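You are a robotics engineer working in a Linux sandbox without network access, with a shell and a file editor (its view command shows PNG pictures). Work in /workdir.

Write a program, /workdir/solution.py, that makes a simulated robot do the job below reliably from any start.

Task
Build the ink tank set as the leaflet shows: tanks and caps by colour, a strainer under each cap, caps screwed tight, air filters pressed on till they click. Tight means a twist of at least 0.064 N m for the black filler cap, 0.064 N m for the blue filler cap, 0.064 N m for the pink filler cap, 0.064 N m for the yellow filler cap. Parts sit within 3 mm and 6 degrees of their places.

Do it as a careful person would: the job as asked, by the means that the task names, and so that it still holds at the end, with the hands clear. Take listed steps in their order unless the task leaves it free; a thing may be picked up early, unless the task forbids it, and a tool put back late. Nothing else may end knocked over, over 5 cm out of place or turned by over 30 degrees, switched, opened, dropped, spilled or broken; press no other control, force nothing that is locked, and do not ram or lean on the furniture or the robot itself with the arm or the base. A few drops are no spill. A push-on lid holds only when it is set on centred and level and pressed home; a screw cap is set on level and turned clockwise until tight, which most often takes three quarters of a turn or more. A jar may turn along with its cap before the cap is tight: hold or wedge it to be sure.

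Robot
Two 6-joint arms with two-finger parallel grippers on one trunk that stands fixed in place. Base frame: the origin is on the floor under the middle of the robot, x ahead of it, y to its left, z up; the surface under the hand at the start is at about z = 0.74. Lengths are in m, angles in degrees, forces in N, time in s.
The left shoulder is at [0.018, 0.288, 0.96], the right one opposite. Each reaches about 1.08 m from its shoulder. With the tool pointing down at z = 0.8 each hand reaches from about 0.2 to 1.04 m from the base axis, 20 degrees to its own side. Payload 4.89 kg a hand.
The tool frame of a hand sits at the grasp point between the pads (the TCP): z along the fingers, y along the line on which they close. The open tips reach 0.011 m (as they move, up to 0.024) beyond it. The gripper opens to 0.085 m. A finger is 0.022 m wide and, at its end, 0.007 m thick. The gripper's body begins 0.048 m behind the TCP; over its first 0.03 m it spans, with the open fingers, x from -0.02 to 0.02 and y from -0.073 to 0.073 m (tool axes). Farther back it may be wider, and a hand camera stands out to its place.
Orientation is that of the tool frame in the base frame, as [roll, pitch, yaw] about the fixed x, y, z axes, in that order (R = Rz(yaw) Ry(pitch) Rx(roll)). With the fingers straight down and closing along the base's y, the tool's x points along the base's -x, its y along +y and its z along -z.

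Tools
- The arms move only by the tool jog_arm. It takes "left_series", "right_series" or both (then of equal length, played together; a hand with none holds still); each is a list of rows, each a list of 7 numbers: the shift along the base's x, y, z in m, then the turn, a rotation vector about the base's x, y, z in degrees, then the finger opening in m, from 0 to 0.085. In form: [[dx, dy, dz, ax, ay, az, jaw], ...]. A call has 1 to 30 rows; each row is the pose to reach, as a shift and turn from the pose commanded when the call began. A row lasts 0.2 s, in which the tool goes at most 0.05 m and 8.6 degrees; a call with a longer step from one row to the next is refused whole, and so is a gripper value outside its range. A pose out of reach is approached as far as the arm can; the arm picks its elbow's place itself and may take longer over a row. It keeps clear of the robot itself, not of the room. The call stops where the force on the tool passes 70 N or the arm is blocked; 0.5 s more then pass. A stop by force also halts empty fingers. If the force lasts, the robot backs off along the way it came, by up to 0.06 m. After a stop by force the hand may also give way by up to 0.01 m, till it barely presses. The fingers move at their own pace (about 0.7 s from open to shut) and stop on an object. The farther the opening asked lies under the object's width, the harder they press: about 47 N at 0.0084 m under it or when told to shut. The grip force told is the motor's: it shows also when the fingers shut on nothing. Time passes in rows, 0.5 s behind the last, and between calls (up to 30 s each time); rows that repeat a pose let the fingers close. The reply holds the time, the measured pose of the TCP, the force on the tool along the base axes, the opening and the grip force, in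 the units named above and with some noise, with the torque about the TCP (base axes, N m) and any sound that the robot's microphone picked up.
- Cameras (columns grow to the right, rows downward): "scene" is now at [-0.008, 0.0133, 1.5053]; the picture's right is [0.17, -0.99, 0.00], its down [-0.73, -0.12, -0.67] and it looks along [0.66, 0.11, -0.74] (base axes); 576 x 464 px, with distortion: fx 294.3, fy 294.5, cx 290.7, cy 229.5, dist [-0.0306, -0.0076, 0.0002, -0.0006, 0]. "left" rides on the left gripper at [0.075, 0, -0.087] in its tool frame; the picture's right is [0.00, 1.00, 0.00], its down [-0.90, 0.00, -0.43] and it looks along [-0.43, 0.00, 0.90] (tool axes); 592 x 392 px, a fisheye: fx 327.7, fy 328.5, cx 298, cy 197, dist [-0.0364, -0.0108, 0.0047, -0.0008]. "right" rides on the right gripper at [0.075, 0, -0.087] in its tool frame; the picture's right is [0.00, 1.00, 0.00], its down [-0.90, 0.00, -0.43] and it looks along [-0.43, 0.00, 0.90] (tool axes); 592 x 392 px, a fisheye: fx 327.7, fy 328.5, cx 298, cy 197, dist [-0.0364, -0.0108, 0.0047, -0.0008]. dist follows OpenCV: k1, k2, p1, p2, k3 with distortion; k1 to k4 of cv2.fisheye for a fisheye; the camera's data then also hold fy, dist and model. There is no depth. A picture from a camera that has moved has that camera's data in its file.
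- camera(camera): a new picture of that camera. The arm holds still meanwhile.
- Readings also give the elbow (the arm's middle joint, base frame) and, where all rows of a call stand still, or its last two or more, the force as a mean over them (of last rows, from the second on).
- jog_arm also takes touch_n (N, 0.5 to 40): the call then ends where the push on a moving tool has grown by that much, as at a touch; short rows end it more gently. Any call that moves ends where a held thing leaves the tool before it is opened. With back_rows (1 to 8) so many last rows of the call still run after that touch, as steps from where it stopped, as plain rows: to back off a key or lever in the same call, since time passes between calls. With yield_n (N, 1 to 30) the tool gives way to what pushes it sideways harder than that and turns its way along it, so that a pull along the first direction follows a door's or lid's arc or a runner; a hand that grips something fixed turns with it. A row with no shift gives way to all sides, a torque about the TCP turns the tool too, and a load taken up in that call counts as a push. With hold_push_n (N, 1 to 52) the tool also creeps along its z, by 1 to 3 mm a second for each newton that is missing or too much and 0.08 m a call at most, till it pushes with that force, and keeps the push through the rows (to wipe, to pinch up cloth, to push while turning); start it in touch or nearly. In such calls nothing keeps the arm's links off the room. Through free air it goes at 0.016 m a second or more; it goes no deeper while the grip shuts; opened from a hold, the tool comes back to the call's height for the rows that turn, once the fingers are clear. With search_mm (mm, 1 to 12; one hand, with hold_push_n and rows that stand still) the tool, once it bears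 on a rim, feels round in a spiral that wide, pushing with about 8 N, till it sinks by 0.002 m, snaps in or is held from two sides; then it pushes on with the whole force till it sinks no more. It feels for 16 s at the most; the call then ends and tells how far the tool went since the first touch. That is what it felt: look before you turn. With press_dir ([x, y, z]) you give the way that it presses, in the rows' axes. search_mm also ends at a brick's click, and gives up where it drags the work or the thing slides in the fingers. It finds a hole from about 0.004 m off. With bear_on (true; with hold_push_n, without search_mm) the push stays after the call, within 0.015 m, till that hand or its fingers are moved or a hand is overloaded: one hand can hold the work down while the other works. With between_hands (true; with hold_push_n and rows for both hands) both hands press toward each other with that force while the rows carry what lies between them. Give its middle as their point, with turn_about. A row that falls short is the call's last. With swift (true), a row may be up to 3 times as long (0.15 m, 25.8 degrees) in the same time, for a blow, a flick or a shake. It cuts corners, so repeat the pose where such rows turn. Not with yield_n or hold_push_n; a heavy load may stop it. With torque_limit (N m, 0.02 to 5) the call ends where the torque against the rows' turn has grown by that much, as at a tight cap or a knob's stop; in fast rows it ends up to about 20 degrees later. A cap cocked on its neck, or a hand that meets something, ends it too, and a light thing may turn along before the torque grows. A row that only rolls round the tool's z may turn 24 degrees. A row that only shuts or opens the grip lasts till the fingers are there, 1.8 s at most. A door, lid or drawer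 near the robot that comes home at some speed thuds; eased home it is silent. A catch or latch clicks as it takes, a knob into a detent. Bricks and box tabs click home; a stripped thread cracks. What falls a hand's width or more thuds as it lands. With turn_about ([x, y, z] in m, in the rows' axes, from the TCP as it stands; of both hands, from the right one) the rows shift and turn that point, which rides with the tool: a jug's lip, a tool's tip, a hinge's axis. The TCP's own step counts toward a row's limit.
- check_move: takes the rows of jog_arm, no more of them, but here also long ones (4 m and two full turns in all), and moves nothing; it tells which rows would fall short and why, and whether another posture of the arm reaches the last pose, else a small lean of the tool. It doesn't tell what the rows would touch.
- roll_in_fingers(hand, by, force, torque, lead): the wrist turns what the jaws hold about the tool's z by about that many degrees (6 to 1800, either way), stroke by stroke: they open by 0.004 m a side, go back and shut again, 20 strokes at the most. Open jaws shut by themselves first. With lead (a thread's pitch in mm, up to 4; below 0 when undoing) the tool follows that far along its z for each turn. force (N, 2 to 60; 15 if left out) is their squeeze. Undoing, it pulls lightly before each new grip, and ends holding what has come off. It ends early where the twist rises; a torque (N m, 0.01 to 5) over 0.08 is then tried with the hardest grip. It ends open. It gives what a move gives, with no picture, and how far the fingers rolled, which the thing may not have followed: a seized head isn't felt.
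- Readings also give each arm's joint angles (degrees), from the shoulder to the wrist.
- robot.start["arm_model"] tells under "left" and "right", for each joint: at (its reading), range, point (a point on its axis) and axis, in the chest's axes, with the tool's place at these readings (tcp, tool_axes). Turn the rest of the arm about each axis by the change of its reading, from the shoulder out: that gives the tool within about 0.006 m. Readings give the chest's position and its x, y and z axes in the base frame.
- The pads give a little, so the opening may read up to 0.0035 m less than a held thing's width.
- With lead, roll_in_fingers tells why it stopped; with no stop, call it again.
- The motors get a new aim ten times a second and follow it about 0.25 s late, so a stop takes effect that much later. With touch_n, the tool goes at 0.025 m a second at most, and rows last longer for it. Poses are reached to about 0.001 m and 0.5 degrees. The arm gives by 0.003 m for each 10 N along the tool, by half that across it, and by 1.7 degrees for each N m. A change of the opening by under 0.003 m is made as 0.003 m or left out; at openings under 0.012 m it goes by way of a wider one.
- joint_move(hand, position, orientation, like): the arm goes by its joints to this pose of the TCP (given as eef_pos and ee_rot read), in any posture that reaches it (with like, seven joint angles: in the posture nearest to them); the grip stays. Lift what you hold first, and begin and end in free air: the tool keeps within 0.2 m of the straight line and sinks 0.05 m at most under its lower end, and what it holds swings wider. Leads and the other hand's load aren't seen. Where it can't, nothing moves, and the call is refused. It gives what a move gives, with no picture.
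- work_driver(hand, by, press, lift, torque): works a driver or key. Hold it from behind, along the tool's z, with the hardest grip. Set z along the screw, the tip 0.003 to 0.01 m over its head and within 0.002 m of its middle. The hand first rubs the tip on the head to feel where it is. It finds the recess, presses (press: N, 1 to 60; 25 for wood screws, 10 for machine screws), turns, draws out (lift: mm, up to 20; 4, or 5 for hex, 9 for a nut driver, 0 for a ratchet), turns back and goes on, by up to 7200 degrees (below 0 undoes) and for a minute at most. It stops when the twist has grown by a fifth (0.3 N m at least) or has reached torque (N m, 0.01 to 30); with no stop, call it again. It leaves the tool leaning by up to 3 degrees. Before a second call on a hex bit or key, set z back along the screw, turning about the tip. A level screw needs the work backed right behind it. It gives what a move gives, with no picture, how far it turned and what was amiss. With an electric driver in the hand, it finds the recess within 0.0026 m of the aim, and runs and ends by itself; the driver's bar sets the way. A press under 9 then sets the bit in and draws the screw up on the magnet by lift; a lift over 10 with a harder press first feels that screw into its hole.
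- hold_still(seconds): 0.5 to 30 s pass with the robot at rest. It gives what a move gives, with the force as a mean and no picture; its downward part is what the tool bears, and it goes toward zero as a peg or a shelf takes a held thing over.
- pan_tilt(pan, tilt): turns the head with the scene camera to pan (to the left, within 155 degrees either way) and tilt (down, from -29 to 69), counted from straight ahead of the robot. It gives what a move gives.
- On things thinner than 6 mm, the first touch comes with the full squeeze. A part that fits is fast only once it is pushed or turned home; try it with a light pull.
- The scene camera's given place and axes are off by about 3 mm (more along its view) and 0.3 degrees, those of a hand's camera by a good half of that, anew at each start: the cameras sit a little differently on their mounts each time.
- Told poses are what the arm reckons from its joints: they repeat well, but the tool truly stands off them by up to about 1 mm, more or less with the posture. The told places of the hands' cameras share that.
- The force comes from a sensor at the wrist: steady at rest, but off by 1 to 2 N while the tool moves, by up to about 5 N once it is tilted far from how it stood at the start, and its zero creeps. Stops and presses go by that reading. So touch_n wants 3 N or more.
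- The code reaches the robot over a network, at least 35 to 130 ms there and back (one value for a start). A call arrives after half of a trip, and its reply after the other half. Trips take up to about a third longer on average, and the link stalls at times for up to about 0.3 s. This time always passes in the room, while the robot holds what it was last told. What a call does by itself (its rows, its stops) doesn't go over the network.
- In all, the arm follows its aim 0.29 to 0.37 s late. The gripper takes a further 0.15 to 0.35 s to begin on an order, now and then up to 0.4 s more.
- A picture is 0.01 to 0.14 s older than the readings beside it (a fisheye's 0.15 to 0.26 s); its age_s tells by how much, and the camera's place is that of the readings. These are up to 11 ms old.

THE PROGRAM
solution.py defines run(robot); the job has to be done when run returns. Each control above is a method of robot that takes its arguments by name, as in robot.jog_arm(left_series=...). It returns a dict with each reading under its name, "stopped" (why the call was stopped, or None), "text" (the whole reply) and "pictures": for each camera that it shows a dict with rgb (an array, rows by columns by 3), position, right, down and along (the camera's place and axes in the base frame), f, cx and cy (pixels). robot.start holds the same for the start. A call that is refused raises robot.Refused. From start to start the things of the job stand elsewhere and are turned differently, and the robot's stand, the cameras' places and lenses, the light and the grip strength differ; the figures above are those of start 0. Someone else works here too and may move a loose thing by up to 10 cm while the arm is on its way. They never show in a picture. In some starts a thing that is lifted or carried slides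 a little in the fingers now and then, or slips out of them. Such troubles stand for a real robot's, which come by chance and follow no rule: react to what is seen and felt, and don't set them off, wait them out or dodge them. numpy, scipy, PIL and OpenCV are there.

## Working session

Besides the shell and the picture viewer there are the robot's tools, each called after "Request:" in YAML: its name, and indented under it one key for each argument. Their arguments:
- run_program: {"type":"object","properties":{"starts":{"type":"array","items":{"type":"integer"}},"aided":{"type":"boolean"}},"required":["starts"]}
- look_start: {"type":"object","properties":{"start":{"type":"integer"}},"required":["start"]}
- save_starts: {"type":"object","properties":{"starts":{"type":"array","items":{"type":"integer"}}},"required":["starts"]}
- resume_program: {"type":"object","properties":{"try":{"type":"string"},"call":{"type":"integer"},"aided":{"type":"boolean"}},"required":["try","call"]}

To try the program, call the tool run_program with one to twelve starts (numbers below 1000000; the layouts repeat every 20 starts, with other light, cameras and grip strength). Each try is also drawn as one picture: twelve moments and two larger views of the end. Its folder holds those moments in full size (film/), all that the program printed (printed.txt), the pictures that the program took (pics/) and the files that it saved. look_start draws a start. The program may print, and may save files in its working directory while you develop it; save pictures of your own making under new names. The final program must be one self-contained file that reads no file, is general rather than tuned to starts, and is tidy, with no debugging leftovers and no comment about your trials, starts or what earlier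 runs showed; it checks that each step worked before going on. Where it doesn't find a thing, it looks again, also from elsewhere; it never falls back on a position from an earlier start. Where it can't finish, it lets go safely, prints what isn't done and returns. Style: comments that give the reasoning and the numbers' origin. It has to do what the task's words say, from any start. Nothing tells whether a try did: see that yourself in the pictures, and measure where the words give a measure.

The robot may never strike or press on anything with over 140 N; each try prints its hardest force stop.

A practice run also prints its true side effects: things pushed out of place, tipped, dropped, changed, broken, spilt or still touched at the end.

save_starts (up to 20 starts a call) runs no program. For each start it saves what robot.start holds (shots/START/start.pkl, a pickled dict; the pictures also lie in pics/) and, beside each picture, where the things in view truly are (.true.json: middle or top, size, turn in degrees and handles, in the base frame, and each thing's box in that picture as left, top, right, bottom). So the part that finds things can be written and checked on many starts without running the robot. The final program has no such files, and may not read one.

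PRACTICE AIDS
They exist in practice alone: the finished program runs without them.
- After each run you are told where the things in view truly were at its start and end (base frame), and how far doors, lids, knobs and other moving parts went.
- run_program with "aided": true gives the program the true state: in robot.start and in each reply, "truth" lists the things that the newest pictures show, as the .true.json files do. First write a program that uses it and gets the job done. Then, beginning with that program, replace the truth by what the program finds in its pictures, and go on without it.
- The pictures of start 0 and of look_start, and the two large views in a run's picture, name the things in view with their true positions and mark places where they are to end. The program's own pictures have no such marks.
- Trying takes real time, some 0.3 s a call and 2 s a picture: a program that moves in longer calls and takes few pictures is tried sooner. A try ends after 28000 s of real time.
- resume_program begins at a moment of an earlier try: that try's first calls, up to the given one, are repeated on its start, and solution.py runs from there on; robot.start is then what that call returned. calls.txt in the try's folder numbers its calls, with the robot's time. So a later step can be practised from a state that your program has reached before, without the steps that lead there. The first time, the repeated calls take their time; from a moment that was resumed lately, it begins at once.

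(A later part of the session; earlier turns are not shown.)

Request:
run_program:
  starts: [46,47,48,49,50,51,52,53]

```text
start 46: the program ran to its end; ended at 1156 s after 568 calls; force stops 0; side effects: none; picture: runs/018_start46/film.png
truly, at the start (base frame, m): tank holder middle [0.646, 0.095, 0.754], turned -23.0 degrees; black ink tank middle [0.539, 0.46, 0.786], turned 61.0 degrees; ink strainer middle [0.828, -0.078, 0.752], turned -109.0 degrees; blue ink tank middle [0.579, 0.362, 0.786], turned -115.0 degrees; ink strainer middle [0.733, -0.133, 0.752], turned -164.0 degrees; pink ink tank middle [0.668, 0.619, 0.786], turned -38.0 degrees; ink strainer middle [0.7, -0.331, 0.752], turned -121.0 degrees; yellow ink tank middle [0.576, 0.282, 0.786], turned -136.0 degrees; ink strainer middle [0.918, -0.289, 0.752], turned 25.0 degrees; tank cover plate middle [0.815, 0.371, 0.754], turned -100.0 degrees; black filler cap middle [0.593, -0.144, 0.752], turned 168.0 degrees; air filter middle [0.683, -0.076, 0.75], turned 160.0 degrees; blue filler cap middle [0.532, -0.191, 0.752], turned -56.0 degrees; air filter middle [0.771, -0.06, 0.75], turned 57.0 degrees; pink filler cap middle [0.516, -0.054, 0.752], turned 131.0 degrees; air filter middle [0.69, -0.157, 0.75], turned -74.0 degrees
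truly, at the end (base frame, m): tank holder middle [0.646, 0.095, 0.754], turned -23.0 degrees; black ink tank middle [0.579, 0.134, 0.794], turned -23.0 degrees; blue ink tank middle [0.626, 0.113, 0.794], turned -23.0 degrees; pink ink tank middle [0.674, 0.092, 0.794], turned -24.0 degrees; yellow ink tank middle [0.721, 0.072, 0.794], turned -23.0 degrees; tank cover plate middle [0.65, 0.103, 0.82], turned -24.0 degrees; black filler cap middle [0.574, 0.124, 0.838], turned -90.0 degrees; air filter middle [0.586, 0.151, 0.834], turned -104.0 degrees; blue filler cap middle [0.622, 0.103, 0.838], turned 55.0 degrees; air filter middle [0.681, 0.109, 0.834], turned -177.0 degrees; pink filler cap middle [0.669, 0.082, 0.838], turned -132.0 degrees; air filter middle [0.633, 0.13, 0.834], turned 23.0 degrees; yellow filler cap middle [0.717, 0.062, 0.838], turned 47.0 degrees; air filter middle [0.728, 0.089, 0.834], turned 147.0 degrees
0.06 -0.01] (649.3 101.7 740.0) y-23.6 l0.2
    fit insert 1.00/20 [ 0.37 -0.1  -0.    0.    0.    0.  ] (721.0 70.3 748.0) y-23.6 l0.0
  #551 r1933 t1128 l travel<insert n2  -> (728.9 86.0 892.0) y66.2 l0.4 F[0.2 0.7 0.3] Tz0.020 w17.2/10.2 g27 
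  #552 r1935 t1130 l travel<insert n7 {'touch_n': 6} -> (728.6 86.2 866.6) y66.2 l0.4 F[0.3 0.7 0.7] Tz0.020 w17.2/10.2 g27 
  #553 r1943 t1133 l insert n13 {'touch_n': 4} -> (728.6 86.2 856.7) y66.7 l0.4 F[-0.6  1.2  1.3] Tz0.030 w17.2/10.2 g27 ['stopped in row 13 (left hand']
  #554 r1947 t1135 l set_jaw<let_go<insert n3  -> (728.6 86.2 856.8) y66.7 l0.4 F[0.  1.  0.5] Tz0.030 w29.3/29.2 g0 
  #555 r1948 t1136 l rise<insert n2  -> (728.5 86.2 891.7) y66.7 l0.4 F[0.5 0.8 0.1] Tz0.000 w29.3/29.2 g0 
>> feel ['left', '', ''] cpu 127
  #556 r1949 t1137 l travel<feel<click n2  -> (728.4 86.4 893.7) y66.2 l0.2 F[0.5 0.9 0.3] Tz0.010 w0.0/0.0 g32 
  #557 r1951 t1139 l travel<feel<click n5 {'touch_n': 6} -> (728.2 86.2 878.1) y66.2 l0.2 F[0.2 1.  0.6] Tz0.010 w0.0/0.0 g32 
  #558 r1957 t1142 l feel<click n15 {'touch_n': 4} -> (728.7 86.4 868.1) y66.2 l0.2 F[0.  0.7 1.6] Tz0.000 w0.0/0.0 g34 ['stopped in row 12 (left hand']
  #559 r1965 t1144 l feel<click n5 {'hold_push_n': 18} -> (729.2 86.4 867.6) y66.2 l0.3 F[-1.7  2.1 17.8] Tz-0.010 w0.0/0.0 g33 
  #560 r1972 t1145 l feel<click n5 {'hold_push_n': 28} -> (729.8 86.9 867.1) y66.2 l0.5 F[-3.2  1.4 28.7] Tz0.000 w0.0/0.0 g33 
  #561 r1980 t1147 l feel<click n5 {'hold_push_n': 38} -> (729.3 86.7 866.2) y66.2 l0.8 F[-3.5  2.6 38.5] Tz0.010 w0.0/0.0 g32 ['heard: snap']
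  #562 r1985 t1148 l rise<feel<click n2  -> (727.3 88.0 883.5) y66.2 l0.2 F[0.1 0.8 0. ] Tz0.010 w0.0/0.0 g32 
  #563 r1986 t1149 l rise<feel<click n1  -> (729.7 88.1 892.5) y66.2 l0.2 F[ 0.2  0.7 -0.1] Tz0.000 w0.0/0.0 g32 
    height -1.8
>> inspect ['left', 'air filter'] cpu 127
  #564 r1987 t1150 l travel<view_set<inspect n4  -> (736.5 105.2 892.5) y66.7 l0.2 F[-0.1  0.6  0.1] Tz0.000 w0.0/0.0 g32 
  #565 l cam look<look<view_set r1988
    fit confirm<sight<view_set 0.81/1216 [-0.39 -0.   -0.16 -0.36  0.02  0.07] (648.9 101.9 739.8) y-23.5 l0.4
    fit inspect 0.95/74 [-0.76 -0.07  0.26 -0.05 -0.08  0.  ] (727.4 87.1 824.3) y-23.5 l0.1
>> free_hands [] cpu 127
  #566 r1993 t1155 l withdraw n17  -> (470.2 599.9 1080.4) y0.1 l0.4 F[0.2 0.8 0.2] Tz0.010 w0.0/0.0 g32 
  #567 r1994 t1156 r withdraw n2  -> (469.9 -599.7 1079.3) y-0.0 l0.3 F[ 0.3  0.3 -0.4] Tz0.000 w29.6/29.5 g0 
END real 1994 cpu 127 calls 567

start 47: the program ran to its end; ended at 978 s after 490 calls; force stops 0; side effects: none; picture: runs/018_start47/film.png
truly, at the start (base frame, m): tank holder middle [0.685, 0.165, 0.754], turned 1.0 degrees; black ink tank middle [0.56, 0.513, 0.786], turned -12.0 degrees; ink strainer middle [0.679, 0.019, 0.752], turned -72.0 degrees; blue ink tank middle [0.542, 0.32, 0.786], turned 72.0 degrees; ink strainer middle [0.779, -0.006, 0.753], turned -105.0 degrees; pink ink tank middle [0.549, 0.602, 0.786], turned 87.0 degrees; ink strainer middle [0.659, -0.148, 0.752], turned -156.0 degrees; yellow ink tank middle [0.688, 0.325, 0.786], turned 126.0 degrees; ink strainer middle [0.796, -0.177, 0.752], turned 153.0 degrees; tank cover plate middle [0.728, 0.519, 0.754], turned -118.0 degrees; black filler cap middle [0.511, 0.06, 0.752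], turned 8.0 degrees; air filter middle [0.559, 0.007, 0.75], turned -12.0 degrees; blue filler cap middle [0.493, -0.177, 0.752], turned 167.0 degrees; air filter middle [0.531, -0.029, 0.75], turned 171.0 degrees; pink filler cap middle [0.559, 0.078, 0.752], turned 91.0 degrees; air filter middle [0.492, -0.067, 0.75], turned 176.0 degrees
truly, at the end (base frame, m): tank holder middle [0.686, 0.165, 0.754], turned 1.0 degrees; black ink tank middle [0.608, 0.172, 0.794], turned 1.0 degrees; blue ink tank middle [0.659, 0.173, 0.794], turned 1.0 degrees; pink ink tank middle [0.712, 0.174, 0.794], turned 1.0 degrees; yellow ink tank middle [0.763, 0.176, 0.794], turned 2.0 degrees; tank cover plate middle [0.685, 0.174, 0.82], turned 1.0 degrees; black filler cap middle [0.608, 0.161, 0.838], turned -65.0 degrees; air filter middle [0.607, 0.19, 0.834], turned -71.0 degrees; blue filler cap middle [0.66, 0.162, 0.838], turned 128.0 degrees; air filter middle [0.659, 0.191, 0.834], turned 113.0 degrees; pink filler cap middle [0.712, 0.163, 0.838], turned -3.0 degrees; air filter middle [0.712, 0.192, 0.834], turned 118.0 degrees; yellow filler cap middle [0.763, 0.165, 0.838], turned 143.0 degrees; air filter middle [0.763, 0.194, 0.834], turned 73.0 degrees; cover rest middle [0.728, 0.519, 0.746], turned -118.0 degrees
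8.9 l0.4 F[0.2 0.3 0.2] Tz0.040 w17.5/10.2 g33 
  #472 r1785 t949 l insert n12 {'touch_n': 4} -> (762.1 192.0 862.4) y-88.9 l0.4 F[-0.4 -0.1  1.4] Tz0.040 w17.5/10.2 g33 ['stopped in row 6 (left hand)']
  #473 l cam look<look<insert r1786
  #474 r1789 t951 l insert n3  -> (763.4 194.2 866.0) y-89.4 l0.3 F[ 0.1 -0.6  0. ] Tz0.040 w17.5/10.2 g32 
  #475 r1799 t954 l insert n12 {'touch_n': 4} -> (763.3 194.2 856.6) y-89.4 l0.3 F[-0.4  0.   1.2] Tz0.040 w17.5/10.2 g33 ['stopped in row 11 (left hand']
  #476 r1805 t955 l set_jaw<let_go<insert n3  -> (763.3 194.2 856.6) y-88.9 l0.3 F[-0.2  0.3  0.4] Tz0.040 w29.3/29.5 g0 
  #477 r1806 t956 l rise<insert n2  -> (763.0 194.1 891.6) y-88.9 l0.3 F[-0.2 -0.1 -0.2] Tz0.040 w29.3/29.5 g0 
>> feel ['left', '', ''] cpu 116
  #478 r1807 t958 l travel<feel<click n2  -> (763.9 194.3 893.6) y-88.9 l0.2 F[-0.2  0.  -0.2] Tz0.030 w0.0/0.0 g34 
  #479 r1808 t960 l travel<feel<click n5 {'touch_n': 6} -> (763.9 194.5 878.1) y-88.9 l0.2 F[-0.1  0.2  0.5] Tz0.030 w0.0/0.0 g34 
  #480 r1815 t963 l feel<click n15 {'touch_n': 4} -> (764.1 194.3 869.0) y-88.9 l0.2 F[-0.2  0.   1.2] Tz0.020 w0.0/0.0 g34 ['stopped in row 12 (left hand']
  #481 r1823 t965 l feel<click n5 {'hold_push_n': 18} -> (764.5 194.2 868.3) y-88.9 l0.3 F[-1.5  1.1 17.4] Tz0.030 w0.0/0.0 g34 
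  #482 r1832 t966 l feel<click n5 {'hold_push_n': 28} -> (764.9 194.5 868.0) y-88.9 l0.4 F[-3.4  0.3 27.1] Tz0.020 w0.0/0.0 g34 
  #483 r1840 t968 l feel<click n5 {'hold_push_n': 38} -> (764.6 194.8 866.6) y-88.9 l0.8 F[-3.8  0.9 38.5] Tz0.020 w0.0/0.0 g33 ['heard: snap']
  #484 r1844 t969 l rise<feel<click n2  -> (762.7 194.9 883.9) y-88.9 l0.1 F[-0.4  0.2  0. ] Tz0.020 w0.0/0.0 g34 
  #485 r1844 t970 l rise<feel<click n1  -> (764.8 194.8 892.0) y-88.9 l0.1 F[-0.3  0.6  0. ] Tz0.010 w0.0/0.0 g34 
    height -1.4
>> inspect ['left', 'air filter'] cpu 116
  #486 r1846 t972 l travel<view_set<inspect n4  -> (764.0 174.4 892.5) y-89.4 l0.1 F[-0.1  0.3 -0.6] Tz0.020 w0.0/0.0 g34 
  #487 l cam look<look<view_set r1847
    fit confirm<sight<view_set 0.83/945 [ 0.03 -0.02 -0.02  0.04 -0.18  0.14] (685.4 173.9 740.0) y1.1 l0.2
    fit inspect 0.97/77 [-0.77  0.04  0.7  -0.13 -0.02  0.  ] (763.0 194.5 824.7) y1.1 l0.1
>> free_hands [] cpu 117
  #488 r1851 t976 l withdraw n15  -> (469.7 600.1 1079.9) y0.0 l0.1 F[ 0.1 -0.5  0.1] Tz0.010 w0.0/0.0 g34 
  #489 r1852 t978 r withdraw n2  -> (469.6 -599.8 1080.0) y0.2 l0.2 F[-0.3 -1.2  0. ] Tz-0.010 w32.4/31.9 g0 
END real 1852 cpu 117 calls 489

start 48: the program ran to its end; ended at 488 s after 228 calls; force stops 0; side effects: none; picture: runs/018_start48/film.png
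truly, at the start (base frame, m): tank holder middle [0.747, 0.236, 0.754], turned 63.0 degrees; black ink tank middle [0.604, 0.484, 0.786], turned 20.0 degrees; ink strainer middle [0.923, 0.01, 0.752], turned -139.0 degrees; blue ink tank middle [0.601, 0.276, 0.786], turned -132.0 degrees; ink strainer middle [0.827, -0.048, 0.753], turned -92.0 degrees; pink ink tank middle [0.72, 0.608, 0.786], turned 149.0 degrees; ink strainer middle [0.773, -0.12, 0.752], turned 115.0 degrees; yellow ink tank middle [0.749, 0.43, 0.786], turned -169.0 degrees; ink strainer middle [0.915, -0.145, 0.752], turned 22.0 degrees; tank cover plate middle [0.868, 0.494, 0.754], turned -106.0 degrees; black filler cap middle [0.745, 0.028, 0.752], turned -91.0 degrees; air filter middle [0.731, -0.046, 0.75], turned 113.0 degrees; blue filler cap middle [0.588, -0.194, 0.752], turned -11.0 degrees; air filter middle [0.693, -0.048, 0.75], turned -18.0 degrees; pink filler cap middle [0.593, 0.12, 0.752], turned 125.0 degrees; air filter middle [0.696, -0.128, 0.75], turned -74.0 degrees
truly, at the end (base frame, m): tank holder middle [0.747, 0.236, 0.754], turned 63.0 degrees; black ink tank middle [0.704, 0.17, 0.794], turned 63.0 degrees; ink strainer middle [0.923, 0.01, 0.752], turned -139.0 degrees; blue ink tank middle [0.728, 0.216, 0.794], turned 63.0 degrees; ink strainer middle [0.737, 0.211, 0.835], turned -88.0 degrees; pink ink tank middle [0.751, 0.262, 0.794], turned 63.0 degrees; ink strainer middle [0.714, 0.165, 0.835], turned 150.0 degrees; yellow ink tank middle [0.775, 0.309, 0.794], turned 63.0 degrees; ink strainer middle [0.761, 0.258, 0.835], turned 26.0 degrees; tank cover plate middle [0.74, 0.24, 0.82], turned 63.0 degrees; black filler cap middle [0.745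, 0.028, 0.752], turned -91.0 degrees; air filter middle [0.731, -0.046, 0.75], turned 113.0 degrees; blue filler cap middle [0.588, -0.194, 0.752], turned -11.0 degrees; air filter middle [0.693, -0.048, 0.75], turned -18.0 degrees; pink filler cap middle [0.593, 0.12, 0.752], turned 125.0 degrees; air filter middle [0.696, -0.128, 0.75], turned -74.0 degrees
0.0) y-0.0 l0.0
>> relocate ['strainer'] cpu 119
Again, since no hand can get at the strainer
>> free_hands [] cpu 121
>> find ['strainer'] cpu 121
  #216 r850 t456 l travel<find<fetch n4  -> (771.7 81.5 1000.3) y-17.7 l15.2 F[ 0.2 -0.8  0. ] Tz-0.040 w84.9/85.0 g0 
  #217 l cam look<look<find r851
>> locate [''] cpu 121
    at strainer (923.1 9.4 740.0) y0.0 l0.0
>> relocate ['strainer'] cpu 123
Again, since no hand can get at the strainer
>> free_hands [] cpu 125
>> find ['strainer'] cpu 125
  #218 r858 t462 l travel<find<fetch n4  -> (771.7 81.6 1000.4) y-17.2 l15.2 F[ 0.2 -0.8  0.1] Tz-0.040 w84.9/85.0 g0 
  #219 l cam look<look<find r859
>> locate [''] cpu 125
    at strainer (923.7 9.1 740.0) y-0.0 l0.0
>> relocate ['strainer'] cpu 126
Again, since no hand can get at the strainer
>> free_hands [] cpu 128
>> find ['strainer'] cpu 128
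  #220 r867 t467 l travel<find<fetch n4  -> (771.7 81.5 1000.3) y-17.2 l15.2 F[ 0.  -0.8  0.4] Tz-0.050 w84.9/85.0 g0 
  #221 l cam look<look<find r868
>> locate [''] cpu 128
    at strainer (923.5 9.2 740.0) y-0.0 l0.0
>> relocate ['strainer'] cpu 130
Again, since no hand can get at the strainer
>> free_hands [] cpu 132
>> find ['strainer'] cpu 132
  #222 r876 t473 l travel<find<fetch n4  -> (771.6 81.8 999.4) y-17.3 l14.5 F[ 0.3 -0.6  0.8] Tz-0.040 w84.9/85.0 g0 
  #223 l cam look<look<find r877
>> locate [''] cpu 132
    at strainer (923.2 9.3 740.0) y-0.0 l0.0
>> relocate ['strainer'] cpu 134
Again, since no hand can get at the strainer
>> free_hands [] cpu 136
>> find ['strainer'] cpu 136
  #224 r884 t478 l travel<find<fetch n4  -> (771.6 81.8 999.4) y-17.3 l14.5 F[-0.3 -0.4  0.6] Tz-0.020 w84.9/85.0 g0 
  #225 l cam look<look<find r885
>> locate [''] cpu 136
    at strainer (923.3 9.6 740.0) y-0.0 l0.0
>> relocate ['strainer'] cpu 138
Again, since no hand can get at the strainer
Stopped: no hand can get at the strainer
Not done: strainer in the yellow bay
Not done: black cap in the black bay
Not done: blue cap in the blue bay
Not done: pink cap in the pink bay
Not done: yellow cap in the yellow bay
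Not done: air filter in the black bay
Not done: air filter in the blue bay
Not done: air filter in the pink bay
Not done: air filter in the yellow bay
>> free_hands [] cpu 140
  #226 r894 t486 l withdraw n18  -> (469.5 600.2 1080.6) y0.0 l0.1 F[ 0.4 -0.4 -0.3] Tz-0.010 w84.9/85.0 g0 
  #227 r895 t488 r withdraw n2  -> (469.7 -599.6 1079.9) y-0.1 l0.2 F[ 0.1 -0.1  0. ] Tz0.000 w32.4/32.1 g0 
END real 895 cpu 140 calls 227

start 49: the program ran to its end; ended at 1027 s after 513 calls; force stops 0; side effects: none; picture: runs/018_start49/film.png
truly, at the start (base frame, m): tank holder middle [0.639, 0.114, 0.754], turned -4.0 degrees; black ink tank middle [0.542, 0.486, 0.786], turned -120.0 degrees; ink strainer middle [0.629, -0.039, 0.752], turned -82.0 degrees; blue ink tank middle [0.547, 0.238, 0.786], turned -139.0 degrees; ink strainer middle [0.738, -0.133, 0.753], turned -14.0 degrees; pink ink tank middle [0.662, 0.605, 0.786], turned -171.0 degrees; ink strainer middle [0.802, -0.135, 0.752], turned -10.0 degrees; yellow ink tank middle [0.596, 0.344, 0.786], turned -109.0 degrees; ink strainer middle [0.804, -0.264, 0.752], turned 31.0 degrees; tank cover plate middle [0.832, 0.421, 0.754], turned -89.0 degrees; black filler cap middle [0.539, -0.067, 0.752], turned 77.0 degrees; air filter middle [0.5, 0.094, 0.75], turned -117.0 degrees; blue filler cap middle [0.594, -0.31, 0.752], turned 155.0 degrees; air filter middle [0.612, -0.116, 0.75], turned 72.0 degrees; pink filler cap middle [0.505, -0.136, 0.752], turned 154.0 degrees; air filter middle [0.659, -0.174, 0.75], turned -66.0 degrees
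truly, at the end (base frame, m): tank holder middle [0.639, 0.114, 0.754], turned -4.0 degrees; black ink tank middle [0.562, 0.128, 0.794], turned -4.0 degrees; blue ink tank middle [0.613, 0.125, 0.794], turned -4.0 degrees; pink ink tank middle [0.666, 0.121, 0.794], turned -5.0 degrees; yellow ink tank middle [0.717, 0.118, 0.794], turned -4.0 degrees; tank cover plate middle [0.64, 0.123, 0.82], turned -4.0 degrees; black filler cap middle [0.561, 0.117, 0.838], turned 12.0 degrees; air filter middle [0.563, 0.146, 0.834], turned 149.0 degrees; blue filler cap middle [0.612, 0.114, 0.838], turned 106.0 degrees; air filter middle [0.614, 0.143, 0.834], turned 8.0 degrees; pink filler cap middle [0.665, 0.11, 0.838], turned 104.0 degrees; air filter middle [0.719, 0.136, 0.834], turned -130.0 degrees; yellow filler cap middle [0.717, 0.107, 0.838], turned -62.0 degrees; air filter middle [0.667, 0.139, 0.834], turned 104.0 degrees
ok<look<view_set r1758
    fit confirm<sight<view_set 0.78/862 [-0.58  0.11 -0.32 -0.21 -0.04 -0.16] (639.5 122.7 739.7) y-4.2 l0.2
    fit insert 0.70/20 [ 0.1   0.66 -0.    0.    0.    0.  ] (717.4 117.7 748.0) y-4.2 l0.0
  #497 r1760 t1000 l travel<insert n2  -> (719.5 136.1 892.2) y-94.5 l0.4 F[-0.1 -0.1 -0.2] Tz0.030 w17.6/10.2 g26 
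  #498 r1763 t1002 l travel<insert n7 {'touch_n': 6} -> (719.0 135.8 866.3) y-94.5 l0.4 F[ 0.9  0.  -0.5] Tz0.020 w17.6/10.2 g26 
  #499 r1773 t1005 l insert n13 {'touch_n': 4} -> (719.2 135.6 857.0) y-94.5 l0.4 F[0.5 0.2 0.6] Tz0.020 w17.6/10.2 g27 ['stopped in row 12 (left hand']
  #500 r1778 t1007 l set_jaw<let_go<insert n3  -> (719.2 135.6 857.0) y-94.5 l0.4 F[0.5 0.2 0.1] Tz0.020 w29.1/29.6 g0 
  #501 r1779 t1008 l rise<insert n2  -> (719.2 135.7 892.1) y-94.5 l0.4 F[ 0.6 -0.3 -0.4] Tz0.000 w29.1/29.6 g0 
>> feel ['left', '', ''] cpu 116
  #502 r1780 t1010 l travel<feel<click n2  -> (719.0 135.8 893.9) y-94.0 l0.3 F[ 0.1 -0.3 -0.7] Tz0.010 w0.0/0.0 g31 
  #503 r1782 t1012 l travel<feel<click n5 {'touch_n': 6} -> (718.2 135.6 878.0) y-94.0 l0.3 F[ 0.7 -0.2  0.2] Tz0.030 w0.0/0.0 g31 
  #504 r1788 t1014 l feel<click n15 {'touch_n': 4} -> (718.6 135.5 869.0) y-94.0 l0.3 F[0.1 0.1 1.1] Tz0.020 w0.0/0.0 g32 ['stopped in row 11 (left hand']
  #505 r1796 t1016 l feel<click n5 {'hold_push_n': 18} -> (719.2 135.3 868.4) y-94.0 l0.5 F[-1.2  1.7 16.5] Tz0.020 w0.0/0.0 g32 
  #506 r1804 t1018 l feel<click n5 {'hold_push_n': 28} -> (719.5 135.2 867.2) y-94.0 l0.7 F[-4.8  1.6 28.3] Tz0.050 w0.0/0.0 g32 ['heard: snap']
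  #507 r1808 t1019 l rise<feel<click n2  -> (718.1 135.8 886.3) y-94.0 l0.3 F[ 0.8  0.  -0.5] Tz0.000 w0.0/0.0 g32 
  #508 r1809 t1020 l rise<feel<click n1  -> (720.3 135.5 892.4) y-94.0 l0.3 F[-0.1 -0.2 -0.4] Tz0.000 w0.0/0.0 g31 
    height -0.8
>> inspect ['left', 'air filter'] cpu 116
  #509 r1811 t1022 l travel<view_set<inspect n4  -> (717.9 115.7 892.6) y-94.0 l0.4 F[ 0.5 -0.3 -0.4] Tz0.010 w0.0/0.0 g31 
  #510 l cam look<look<view_set r1811
    fit confirm<sight<view_set 0.83/962 [ 0.28  0.08 -0.32 -0.14 -0.14  0.03] (639.8 122.8 739.7) y-4.2 l0.2
    fit inspect 1.00/75 [-0.2   0.64  0.81 -0.1  -0.04  0.  ] (718.8 136.3 824.8) y-4.2 l0.1
>> free_hands [] cpu 116
  #511 r1816 t1026 l withdraw n16  -> (470.1 600.4 1080.4) y-0.2 l0.4 F[ 0.9 -0.3 -0.4] Tz0.030 w0.0/0.0 g31 
  #512 r1817 t1027 r withdraw n2  -> (469.7 -599.5 1079.9) y0.0 l0.2 F[-0.4  0.1 -0.3] Tz0.010 w40.6/40.8 g0 
END real 1817 cpu 116 calls 512

start 50: the program ran to its end; ended at 923 s after 463 calls; force stops 0; side effects: none; picture: runs/018_start50/film.png
truly, at the start (base frame, m): tank holder middle [0.608, 0.255, 0.754], turned 11.0 degrees; black ink tank middle [0.647, 0.668, 0.786], turned -118.0 degrees; ink strainer middle [0.799, 0.334, 0.752], turned -75.0 degrees; blue ink tank middle [0.605, 0.478, 0.786], turned -70.0 degrees; ink strainer middle [0.74, 0.058, 0.753], turned -95.0 degrees; pink ink tank middle [0.763, 0.709, 0.786], turned 146.0 degrees; ink strainer middle [0.865, 0.077, 0.752], turned 66.0 degrees; yellow ink tank middle [0.685, 0.576, 0.786], turned -83.0 degrees; ink strainer middle [0.73, -0.046, 0.753], turned -95.0 degrees; tank cover plate middle [0.821, 0.543, 0.754], turned -104.0 degrees; black filler cap middle [0.556, 0.07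, 0.752], turned 55.0 degrees; air filter middle [0.635, 0.159, 0.75], turned 131.0 degrees; blue filler cap middle [0.613, 0.05, 0.752], turned 178.0 degrees; air filter middle [0.675, 0.107, 0.75], turned 110.0 degrees; pink filler cap middle [0.519, 0.155, 0.752], turned 59.0 degrees; air filter middle [0.654, -0.059, 0.75], turned -76.0 degrees
truly, at the end (base frame, m): tank holder middle [0.608, 0.255, 0.754], turned 11.0 degrees; black ink tank middle [0.53, 0.249, 0.794], turned 11.0 degrees; blue ink tank middle [0.581, 0.259, 0.794], turned 11.0 degrees; pink ink tank middle [0.632, 0.269, 0.794], turned 11.0 degrees; yellow ink tank middle [0.683, 0.279, 0.794], turned 11.0 degrees; tank cover plate middle [0.607, 0.264, 0.82], turned 11.0 degrees; black filler cap middle [0.532, 0.238, 0.838], turned 12.0 degrees; air filter middle [0.526, 0.267, 0.834], turned 68.0 degrees; blue filler cap middle [0.583, 0.248, 0.838], turned 129.0 degrees; air filter middle [0.578, 0.276, 0.834], turned 45.0 degrees; pink filler cap middle [0.634, 0.259, 0.838], turned 40.0 degrees; air filter middle [0.628, 0.287, 0.834], turned -125.0 degrees; yellow filler cap middle [0.685, 0.268, 0.838], turned -17.0 degrees; air filter middle [0.679, 0.297, 0.834], turned 84.0 degrees
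.9 l0.3
    fit insert 0.90/20 [ 0.16  0.51 -0.    0.    0.    0.  ] (683.4 278.9 748.0) y10.9 l0.0
  #446 r1711 t894 l travel<insert n2  -> (680.2 297.0 891.8) y-79.0 l0.2 F[-0.4 -0.3  1. ] Tz0.050 w17.5/10.2 g37 
  #447 r1713 t896 l travel<insert n7 {'touch_n': 6} -> (680.2 297.2 866.3) y-79.0 l0.2 F[-0.6  0.1  1. ] Tz0.030 w17.5/10.2 g36 
  #448 r1721 t899 l insert n13 {'touch_n': 4} -> (680.3 297.1 856.9) y-79.0 l0.2 F[-0.9 -0.2  1.6] Tz0.040 w17.5/10.2 g37 ['stopped in row 12 (left hand']
  #449 r1725 t901 l set_jaw<let_go<insert n3  -> (680.3 297.1 857.0) y-79.0 l0.4 F[-0.6 -0.1  0.9] Tz0.050 w30.0/29.5 g0 
  #450 r1726 t902 l rise<insert n2  -> (679.7 297.0 892.1) y-79.0 l0.4 F[-0.8  0.1  0.1] Tz0.030 w30.0/29.5 g0 
>> feel ['left', '', ''] cpu 113
  #451 r1727 t904 l travel<feel<click n2  -> (679.7 297.0 893.1) y-79.0 l0.4 F[-0.7  0.2  0. ] Tz0.040 w0.0/0.0 g38 
  #452 r1729 t906 l travel<feel<click n5 {'touch_n': 6} -> (680.1 296.8 878.4) y-79.5 l0.2 F[-0.8  0.3  0.5] Tz0.050 w0.0/0.0 g37 
  #453 r1734 t909 l feel<click n15 {'touch_n': 4} -> (680.3 296.7 868.8) y-79.5 l0.2 F[-1.2  0.2  1.5] Tz0.060 w0.0/0.0 g38 ['stopped in row 12 (left hand']
  #454 r1742 t910 l feel<click n5 {'hold_push_n': 18} -> (681.0 296.8 868.5) y-79.0 l0.1 F[-2.4  1.3 17.2] Tz0.040 w0.0/0.0 g38 
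  #455 r1751 t912 l feel<click n5 {'hold_push_n': 28} -> (681.4 297.1 868.1) y-79.0 l0.3 F[-3.6  0.4 27.6] Tz0.040 w0.0/0.0 g38 
  #456 r1759 t914 l feel<click n5 {'hold_push_n': 38} -> (680.7 297.0 866.9) y-79.0 l0.5 F[-3.5  0.4 38.2] Tz0.050 w0.0/0.0 g38 ['heard: snap']
  #457 r1763 t915 l rise<feel<click n2  -> (678.2 296.9 885.8) y-79.0 l0.2 F[-0.2  0.9 -0.6] Tz0.040 w0.0/0.0 g38 
  #458 r1763 t916 l rise<feel<click n1  -> (681.7 296.9 892.2) y-79.0 l0.2 F[-0.9  0.2 -0.5] Tz0.030 w0.0/0.0 g38 
    height -1.1
>> inspect ['left', 'air filter'] cpu 113
  #459 r1765 t918 l travel<view_set<inspect n4  -> (684.1 277.6 891.8) y-79.0 l0.2 F[-0.8  0.7  0.2] Tz0.040 w0.0/0.0 g37 
  #460 l cam look<look<view_set r1766
    fit confirm<sight<view_set 0.75/949 [-0.31  0.32 -0.45 -0.16  0.02  0.13] (606.4 263.9 739.6) y11.0 l0.2
    fit inspect 1.00/76 [-0.65  0.06  0.25 -0.15 -0.1   0.  ] (679.1 297.3 824.3) y11.0 l0.2
>> free_hands [] cpu 114
  #461 r1770 t921 l withdraw n12  -> (470.4 600.1 1080.3) y-0.0 l0.2 F[-0.7  0.  -0.1] Tz0.050 w0.0/0.0 g38 
  #462 r1771 t923 r withdraw n2  -> (469.9 -600.0 1080.6) y0.1 l0.2 F[-0.4  0.   0.9] Tz-0.020 w85.1/85.0 g0 
END real 1771 cpu 114 calls 462

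start 51: the program ran to its end; ended at 1013 s after 492 calls; force stops 0; side effects: none; picture: runs/018_start51/film.png
truly, at the start (base frame, m): tank holder middle [0.698, 0.264, 0.754], turned 162.0 degrees; black ink tank middle [0.598, 0.667, 0.786], turned 169.0 degrees; ink strainer middle [0.664, 0.051, 0.752], turned 54.0 degrees; blue ink tank middle [0.469, 0.294, 0.786], turned 53.0 degrees; ink strainer middle [0.53, 0.094, 0.752], turned 99.0 degrees; pink ink tank middle [0.702, 0.689, 0.786], turned -14.0 degrees; ink strainer middle [0.771, -0.066, 0.753], turned -80.0 degrees; yellow ink tank middle [0.571, 0.462, 0.786], turned -152.0 degrees; ink strainer middle [0.765, -0.227, 0.752], turned 20.0 degrees; tank cover plate middle [0.728, 0.498, 0.754], turned -96.0 degrees; black filler cap middle [0.536, -0.015, 0.752], turned -131.0 degrees; air filter middle [0.504, 0.164, 0.75], turned -27.0 degrees; blue filler cap middle [0.466, -0.027, 0.752], turned 2.0 degrees; air filter middle [0.635, 0.093, 0.75], turned 4.0 degrees; pink filler cap middle [0.58, 0.134, 0.752], turned 25.0 degrees; air filter middle [0.629, -0.045, 0.75], turned -160.0 degrees
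truly, at the end (base frame, m): tank holder middle [0.698, 0.264, 0.754], turned 161.0 degrees; black ink tank middle [0.77, 0.231, 0.794], turned 161.0 degrees; blue ink tank middle [0.721, 0.247, 0.794], turned 161.0 degrees; pink ink tank middle [0.671, 0.264, 0.794], turned 161.0 degrees; yellow ink tank middle [0.622, 0.281, 0.794], turned 162.0 degrees; tank cover plate middle [0.696, 0.255, 0.82], turned 162.0 degrees; black filler cap middle [0.774, 0.241, 0.838], turned -30.0 degrees; air filter middle [0.764, 0.214, 0.834], turned 60.0 degrees; blue filler cap middle [0.724, 0.258, 0.838], turned 110.0 degrees; air filter middle [0.715, 0.23, 0.834], turned 104.0 degrees; pink filler cap middle [0.674, 0.274, 0.838], turned 112.0 degrees; air filter middle [0.665, 0.247, 0.834], turned -59.0 degrees; yellow filler cap middle [0.626, 0.291, 0.838], turned 44.0 degrees; air filter middle [0.617, 0.264, 0.834], turned 114.0 degrees; cover rest middle [0.728, 0.498, 0.746], turned -96.0 degrees
1.9 l0.2
    fit insert 1.00/20 [ 1.34 -0.19  0.    0.    0.    0.  ] (620.8 280.3 748.0) y161.9 l0.0
  #475 r1829 t984 l travel<insert n2  -> (615.9 263.2 891.6) y71.7 l0.3 F[ 0.8 -0.1  0.8] Tz0.010 w17.6/10.2 g28 
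  #476 r1831 t986 l travel<insert n7 {'touch_n': 6} -> (616.1 263.2 867.0) y71.7 l0.3 F[ 0.7 -0.3  0.9] Tz-0.010 w17.6/10.2 g28 
  #477 r1841 t989 l insert n13 {'touch_n': 4} -> (616.3 262.7 856.6) y72.1 l0.1 F[ 1.  -0.2  1.4] Tz-0.010 w17.6/10.2 g28 ['stopped in row 12 (left hand']
  #478 r1846 t991 l set_jaw<let_go<insert n3  -> (616.3 262.6 856.7) y72.1 l0.1 F[ 0.7 -0.1  0.6] Tz-0.010 w29.2/29.6 g0 
  #479 r1847 t992 l rise<insert n2  -> (616.3 262.9 891.8) y72.1 l0.1 F[0.5 0.  0.3] Tz-0.030 w29.2/29.6 g0 
>> feel ['left', '', ''] cpu 126
  #480 r1849 t994 l travel<feel<click n2  -> (615.4 262.6 894.0) y72.1 l0.1 F[0.9 0.  0. ] Tz-0.020 w0.0/0.0 g34 
  #481 r1850 t996 l travel<feel<click n5 {'touch_n': 6} -> (615.6 262.4 877.8) y72.0 l0.1 F[ 0.7 -0.3  0.7] Tz0.000 w0.0/0.0 g33 
  #482 r1856 t999 l feel<click n15 {'touch_n': 4} -> (615.4 262.7 868.9) y72.1 l0.2 F[ 0.9 -0.4  1.5] Tz-0.020 w0.0/0.0 g34 ['stopped in row 11 (left hand']
  #483 r1865 t1001 l feel<click n5 {'hold_push_n': 18} -> (616.3 262.5 868.1) y72.0 l0.3 F[-1.7 -1.6 16.8] Tz-0.030 w0.0/0.0 g35 
  #484 r1874 t1003 l feel<click n5 {'hold_push_n': 28} -> (616.4 262.2 867.7) y72.0 l0.5 F[-1.3 -0.8 27.5] Tz-0.010 w0.0/0.0 g35 
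  #485 r1883 t1004 l feel<click n5 {'hold_push_n': 38} -> (616.3 262.2 866.9) y72.1 l0.6 F[-4.1 -0.4 37.6] Tz-0.010 w0.0/0.0 g34 ['heard: snap']
  #486 r1887 t1006 l rise<feel<click n2  -> (615.1 262.4 886.9) y72.1 l0.2 F[ 0.4 -0.3  0.4] Tz-0.020 w0.0/0.0 g33 
  #487 r1888 t1007 l rise<feel<click n1  -> (617.0 262.0 892.0) y72.0 l0.1 F[ 0.6 -0.1  0.4] Tz0.000 w0.0/0.0 g34 
    height -1.1
>> inspect ['left', 'air filter'] cpu 127
  #488 r1890 t1008 l travel<view_set<inspect n4  -> (621.9 281.7 892.0) y72.1 l0.4 F[ 0.7 -0.4  0.4] Tz-0.010 w0.0/0.0 g34 
  #489 l cam look<look<view_set r1891
    fit confirm<sight<view_set 0.80/951 [-0.03 -0.17  0.14  0.17  0.14 -0.05] (696.2 255.7 740.1) y161.9 l0.2
    fit inspect 1.00/76 [-0.09 -0.16  0.37 -0.04  0.14  0.  ] (615.9 263.1 824.4) y161.9 l0.1
>> free_hands [] cpu 127
  #490 r1895 t1012 l withdraw n11  -> (470.1 599.9 1079.9) y0.1 l0.4 F[0.8 0.  0. ] Tz-0.010 w0.0/0.0 g33 
  #491 r1896 t1013 r withdraw n2  -> (469.7 -600.2 1079.8) y0.2 l0.2 F[-0.4  0.3 -0.1] Tz-0.010 w32.0/32.3 g0 
END real 1896 cpu 127 calls 491

start 52: the program ran to its end; ended at 979 s after 487 calls; force stops 0; side effects: none; picture: runs/018_start52/film.png
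truly, at the start (base frame, m): tank holder middle [0.626, 0.129, 0.754], turned -89.0 degrees; black ink tank middle [0.514, 0.525, 0.786], turned -104.0 degrees; ink strainer middle [0.83, 0.022, 0.752], turned 105.0 degrees; blue ink tank middle [0.669, 0.298, 0.786], turned -24.0 degrees; ink strainer middle [0.943, -0.072, 0.752], turned 41.0 degrees; pink ink tank middle [0.603, 0.552, 0.786], turned -40.0 degrees; ink strainer middle [0.9, -0.138, 0.752], turned -92.0 degrees; yellow ink tank middle [0.599, 0.442, 0.786], turned -142.0 degrees; ink strainer middle [0.643, -0.228, 0.752], turned -27.0 degrees; tank cover plate middle [0.804, 0.46, 0.754], turned -100.0 degrees; black filler cap middle [0.509, -0.077, 0.752], turned -98.0 degrees; air filter middle [0.809, 0.07, 0.75], turned 147.0 degrees; blue filler cap middle [0.676, -0.144, 0.752], turned -131.0 degrees; air filter middle [0.556, -0.01, 0.75], turned -5.0 degrees; pink filler cap middle [0.531, 0.045, 0.752], turned 87.0 degrees; air filter middle [0.721, -0.043, 0.75], turned 44.0 degrees
truly, at the end (base frame, m): tank holder middle [0.626, 0.129, 0.754], turned -89.0 degrees; black ink tank middle [0.634, 0.207, 0.794], turned -89.0 degrees; blue ink tank middle [0.635, 0.155, 0.794], turned -89.0 degrees; pink ink tank middle [0.636, 0.103, 0.794], turned -89.0 degrees; yellow ink tank middle [0.637, 0.051, 0.794], turned -89.0 degrees; tank cover plate middle [0.635, 0.128, 0.82], turned -89.0 degrees; black filler cap middle [0.623, 0.207, 0.838], turned -65.0 degrees; air filter middle [0.654, 0.104, 0.834], turned 163.0 degrees; blue filler cap middle [0.624, 0.155, 0.838], turned -100.0 degrees; air filter middle [0.652, 0.207, 0.834], turned 11.0 degrees; pink filler cap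 middle [0.625, 0.103, 0.838], turned 118.0 degrees; air filter middle [0.653, 0.156, 0.834], turned 76.0 degrees; yellow filler cap middle [0.626, 0.051, 0.838], turned 2.0 degrees; air filter middle [0.655, 0.051, 0.834], turned 179.0 degrees
10.2 g32 
  #470 l cam look<look<view_set r1739
    fit confirm<sight<view_set 0.76/1187 [-0.09  0.19 -0.09  0.05 -0.09 -0.08] (633.8 129.5 739.9) y-88.9 l0.1
    fit insert 0.90/20 [ 0.71 -0.24 -0.    0.    0.    0.  ] (635.1 50.8 748.0) y-88.9 l0.0
  #471 r1741 t952 l travel<insert n2  -> (652.8 51.1 891.9) y1.2 l0.3 F[ 1.  -0.1  0.6] Tz-0.030 w17.6/10.2 g33 
  #472 r1744 t954 l travel<insert n7 {'touch_n': 6} -> (653.1 51.1 866.0) y1.2 l0.3 F[ 1.  -0.5  0.5] Tz-0.040 w17.6/10.2 g32 
  #473 r1754 t957 l insert n13 {'touch_n': 4} -> (653.3 51.3 856.6) y1.2 l0.2 F[ 0.8 -0.2  1.5] Tz-0.030 w17.6/10.2 g33 ['stopped in row 13 (left hand']
  #474 r1758 t959 l set_jaw<let_go<insert n3  -> (653.3 51.3 856.6) y1.2 l0.2 F[ 0.9 -0.8  0.6] Tz-0.030 w29.9/29.6 g0 
  #475 r1759 t960 l rise<insert n2  -> (653.2 51.2 892.5) y1.2 l0.2 F[ 0.8 -0.4  0.1] Tz-0.040 w29.9/29.6 g0 
>> feel ['left', '', ''] cpu 119
  #476 r1760 t961 l travel<feel<click n2  -> (653.1 51.3 893.9) y1.2 l0.2 F[ 0.7 -0.4  0.6] Tz-0.030 w0.0/0.0 g33 
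  #477 r1761 t963 l travel<feel<click n5 {'touch_n': 6} -> (653.4 51.4 878.3) y1.2 l0.2 F[ 0.6 -0.6  0.7] Tz-0.020 w0.0/0.0 g33 
  #478 r1768 t966 l feel<click n15 {'touch_n': 4} -> (654.2 51.2 868.3) y1.2 l0.3 F[ 1.1 -0.2  1.3] Tz-0.040 w0.0/0.0 g33 ['stopped in row 13 (left hand']
  #479 r1775 t968 l feel<click n5 {'hold_push_n': 18} -> (654.6 51.2 867.9) y1.2 l0.3 F[ 0.   0.3 16.8] Tz-0.060 w0.0/0.0 g33 
  #480 r1783 t969 l feel<click n5 {'hold_push_n': 28} -> (654.7 51.1 866.6) y1.2 l0.4 F[-1.9  1.2 27.3] Tz-0.020 w0.0/0.0 g33 ['heard: snap']
  #481 r1787 t970 l rise<feel<click n2  -> (653.7 51.9 887.2) y1.2 l0.3 F[ 0.9 -0.5  0.5] Tz-0.050 w0.0/0.0 g33 
  #482 r1788 t971 l rise<feel<click n1  -> (653.8 50.9 892.6) y1.2 l0.3 F[ 0.9 -0.6  0.3] Tz-0.040 w0.0/0.0 g33 
    height -1.4
>> inspect ['left', 'air filter'] cpu 119
  #483 r1789 t973 l travel<view_set<inspect n4  -> (673.0 51.8 892.1) y1.2 l0.4 F[ 0.8 -0.2  0.2] Tz-0.050 w0.0/0.0 g33 
  #484 l cam look<look<view_set r1790
    fit confirm<sight<view_set 0.74/1199 [-0.2  -0.53  0.05 -0.19  0.05  0.13] (633.2 129.7 740.1) y-88.7 l0.2
    fit inspect 0.87/76 [ 0.1   0.04  0.33 -0.06  0.03  0.  ] (653.1 51.5 824.3) y-88.7 l0.1
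>> free_hands [] cpu 120
  #485 r1795 t978 l withdraw n17  -> (469.9 600.2 1080.3) y-0.4 l0.0 F[ 0.8 -0.2  0.2] Tz-0.040 w0.0/0.0 g34 
  #486 r1796 t979 r withdraw n2  -> (470.0 -600.3 1080.1) y-0.0 l0.2 F[-0.5 -0.3 -0.6] Tz-0.020 w32.4/32.2 g0 
END real 1796 cpu 120 calls 486

start 53: the program ran to its end; ended at 959 s after 489 calls; force stops 0; side effects: none; picture: runs/018_start53/film.png
truly, at the start (base frame, m): tank holder middle [0.668, 0.211, 0.754], turned 64.0 degrees; black ink tank middle [0.485, 0.43, 0.786], turned -44.0 degrees; ink strainer middle [0.704, 0.054, 0.752], turned 154.0 degrees; blue ink tank middle [0.455, 0.31, 0.786], turned 141.0 degrees; ink strainer middle [0.776, 0.0, 0.752], turned -118.0 degrees; pink ink tank middle [0.601, 0.543, 0.786], turned -35.0 degrees; ink strainer middle [0.815, -0.146, 0.752], turned 47.0 degrees; yellow ink tank middle [0.571, 0.388, 0.786], turned 23.0 degrees; ink strainer middle [0.747, -0.134, 0.752], turned -103.0 degrees; tank cover plate middle [0.71, 0.53, 0.754], turned -90.0 degrees; black filler cap middle [0.539, 0.067, 0.752], turned -114.0 degrees; air filter middle [0.61, 0.055, 0.75], turned 170.0 degrees; blue filler cap middle [0.448, -0.185, 0.752], turned 115.0 degrees; air filter middle [0.627, -0.106, 0.75], turned -146.0 degrees; pink filler cap middle [0.474, 0.138, 0.752], turned 145.0 degrees; air filter middle [0.568, -0.101, 0.75], turned -89.0 degrees
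truly, at the end (base frame, m): tank holder middle [0.668, 0.211, 0.754], turned 64.0 degrees; black ink tank middle [0.626, 0.145, 0.794], turned 64.0 degrees; blue ink tank middle [0.649, 0.191, 0.794], turned 64.0 degrees; pink ink tank middle [0.672, 0.238, 0.794], turned 63.0 degrees; yellow ink tank middle [0.694, 0.285, 0.794], turned 63.0 degrees; tank cover plate middle [0.661, 0.215, 0.82], turned 64.0 degrees; black filler cap middle [0.635, 0.14, 0.838], turned -110.0 degrees; air filter middle [0.609, 0.153, 0.834], turned -156.0 degrees; blue filler cap middle [0.659, 0.186, 0.838], turned 134.0 degrees; air filter middle [0.656, 0.246, 0.834], turned -142.0 degrees; pink filler cap middle [0.682, 0.233, 0.838], turned 159.0 degrees; air filter middle [0.633, 0.199, 0.834], turned -84.0 degrees; yellow filler cap middle [0.704, 0.28, 0.838], turned -83.0 degrees; air filter middle [0.678, 0.293, 0.834], turned -39.0 degrees; cover rest middle [0.71, 0.53, 0.746], turned -90.0 degrees
  #472 l cam look<look<view_set r1741
    fit confirm<sight<view_set 0.73/852 [-0.35  0.16 -0.2  -0.13 -0.22  0.02] (660.5 214.8 739.8) y63.7 l0.3
    fit insert 0.60/20 [-0.31  0.36 -0.    0.    0.    0.  ] (694.6 284.6 748.0) y63.7 l0.0
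  #473 r1743 t933 l travel<insert n2  -> (678.1 293.2 892.1) y-26.1 l0.1 F[0.  0.1 0.5] Tz0.020 w17.5/10.2 g28 
  #474 r1746 t935 l travel<insert n7 {'touch_n': 6} -> (677.9 293.2 866.8) y-26.0 l0.1 F[0.2 0.1 1. ] Tz0.010 w17.5/10.2 g28 
  #475 r1755 t938 l insert n13 {'touch_n': 4} -> (678.2 293.1 857.0) y-26.0 l0.1 F[-0.4  0.   1.4] Tz0.020 w17.5/10.2 g28 ['stopped in row 12 (left hand']
  #476 r1759 t940 l set_jaw<let_go<insert n3  -> (678.2 293.1 857.1) y-26.0 l0.1 F[-0.4  0.2  0.7] Tz0.020 w29.3/29.5 g0 
  #477 r1759 t941 l rise<insert n2  -> (677.7 293.2 892.1) y-26.0 l0.1 F[-0.5 -0.4  0.1] Tz-0.010 w29.3/29.5 g0 
>> feel ['left', '', ''] cpu 115
  #478 r1760 t942 l travel<feel<click n2  -> (679.3 292.2 894.0) y-26.5 l0.1 F[-0.2 -0.4  0.3] Tz-0.020 w0.0/0.0 g35 
  #479 r1762 t944 l travel<feel<click n5 {'touch_n': 6} -> (679.0 292.5 878.1) y-26.5 l0.1 F[-0.2 -0.4  1.7] Tz0.000 w0.0/0.0 g35 
  #480 r1769 t947 l feel<click n15 {'touch_n': 4} -> (679.1 292.4 868.9) y-26.5 l0.1 F[ 0.1 -0.6  1.8] Tz0.020 w0.0/0.0 g37 ['stopped in row 12 (left hand']
  #481 r1778 t948 l feel<click n5 {'hold_push_n': 18} -> (679.4 292.3 868.3) y-26.5 l0.4 F[-1.6  0.2 17.6] Tz0.020 w0.0/0.0 g36 
  #482 r1786 t950 l feel<click n5 {'hold_push_n': 28} -> (679.1 292.5 867.0) y-26.5 l0.4 F[-3.6  1.5 28.8] Tz0.030 w0.0/0.0 g37 ['heard: snap']
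  #483 r1789 t951 l rise<feel<click n2  -> (678.1 292.6 888.1) y-26.5 l0.1 F[0.3 0.4 0.6] Tz-0.020 w0.0/0.0 g35 
  #484 r1790 t952 l rise<feel<click n1  -> (678.5 292.5 892.1) y-26.5 l0.1 F[0.  0.1 0. ] Tz0.000 w0.0/0.0 g35 
    height -1.0
>> inspect ['left', 'air filter'] cpu 115
  #485 r1792 t954 l travel<view_set<inspect n4  -> (696.3 284.3 891.8) y-26.1 l0.3 F[-0.7  0.3  0.8] Tz0.010 w0.0/0.0 g34 
  #486 l cam look<look<view_set r1793
    fit confirm<sight<view_set 0.73/956 [ 0.09  0.34 -0.3  -0.1  -0.08  0.16] (660.2 215.0 739.7) y63.9 l0.1
    fit inspect 1.00/76 [-0.25  0.51  0.38 -0.12 -0.03  0.  ] (677.9 293.2 824.4) y63.9 l0.1
>> free_hands [] cpu 116
  #487 r1797 t958 l withdraw n12  -> (469.6 599.5 1080.6) y0.0 l0.4 F[ 0.6 -0.6  0. ] Tz0.000 w0.0/0.0 g35 
  #488 r1798 t959 r withdraw n2  -> (469.9 -600.2 1079.8) y-0.1 l0.1 F[-0.1 -0.6  0.3] Tz0.010 w32.4/32.4 g0 
END real 1798 cpu 116 calls 488
```

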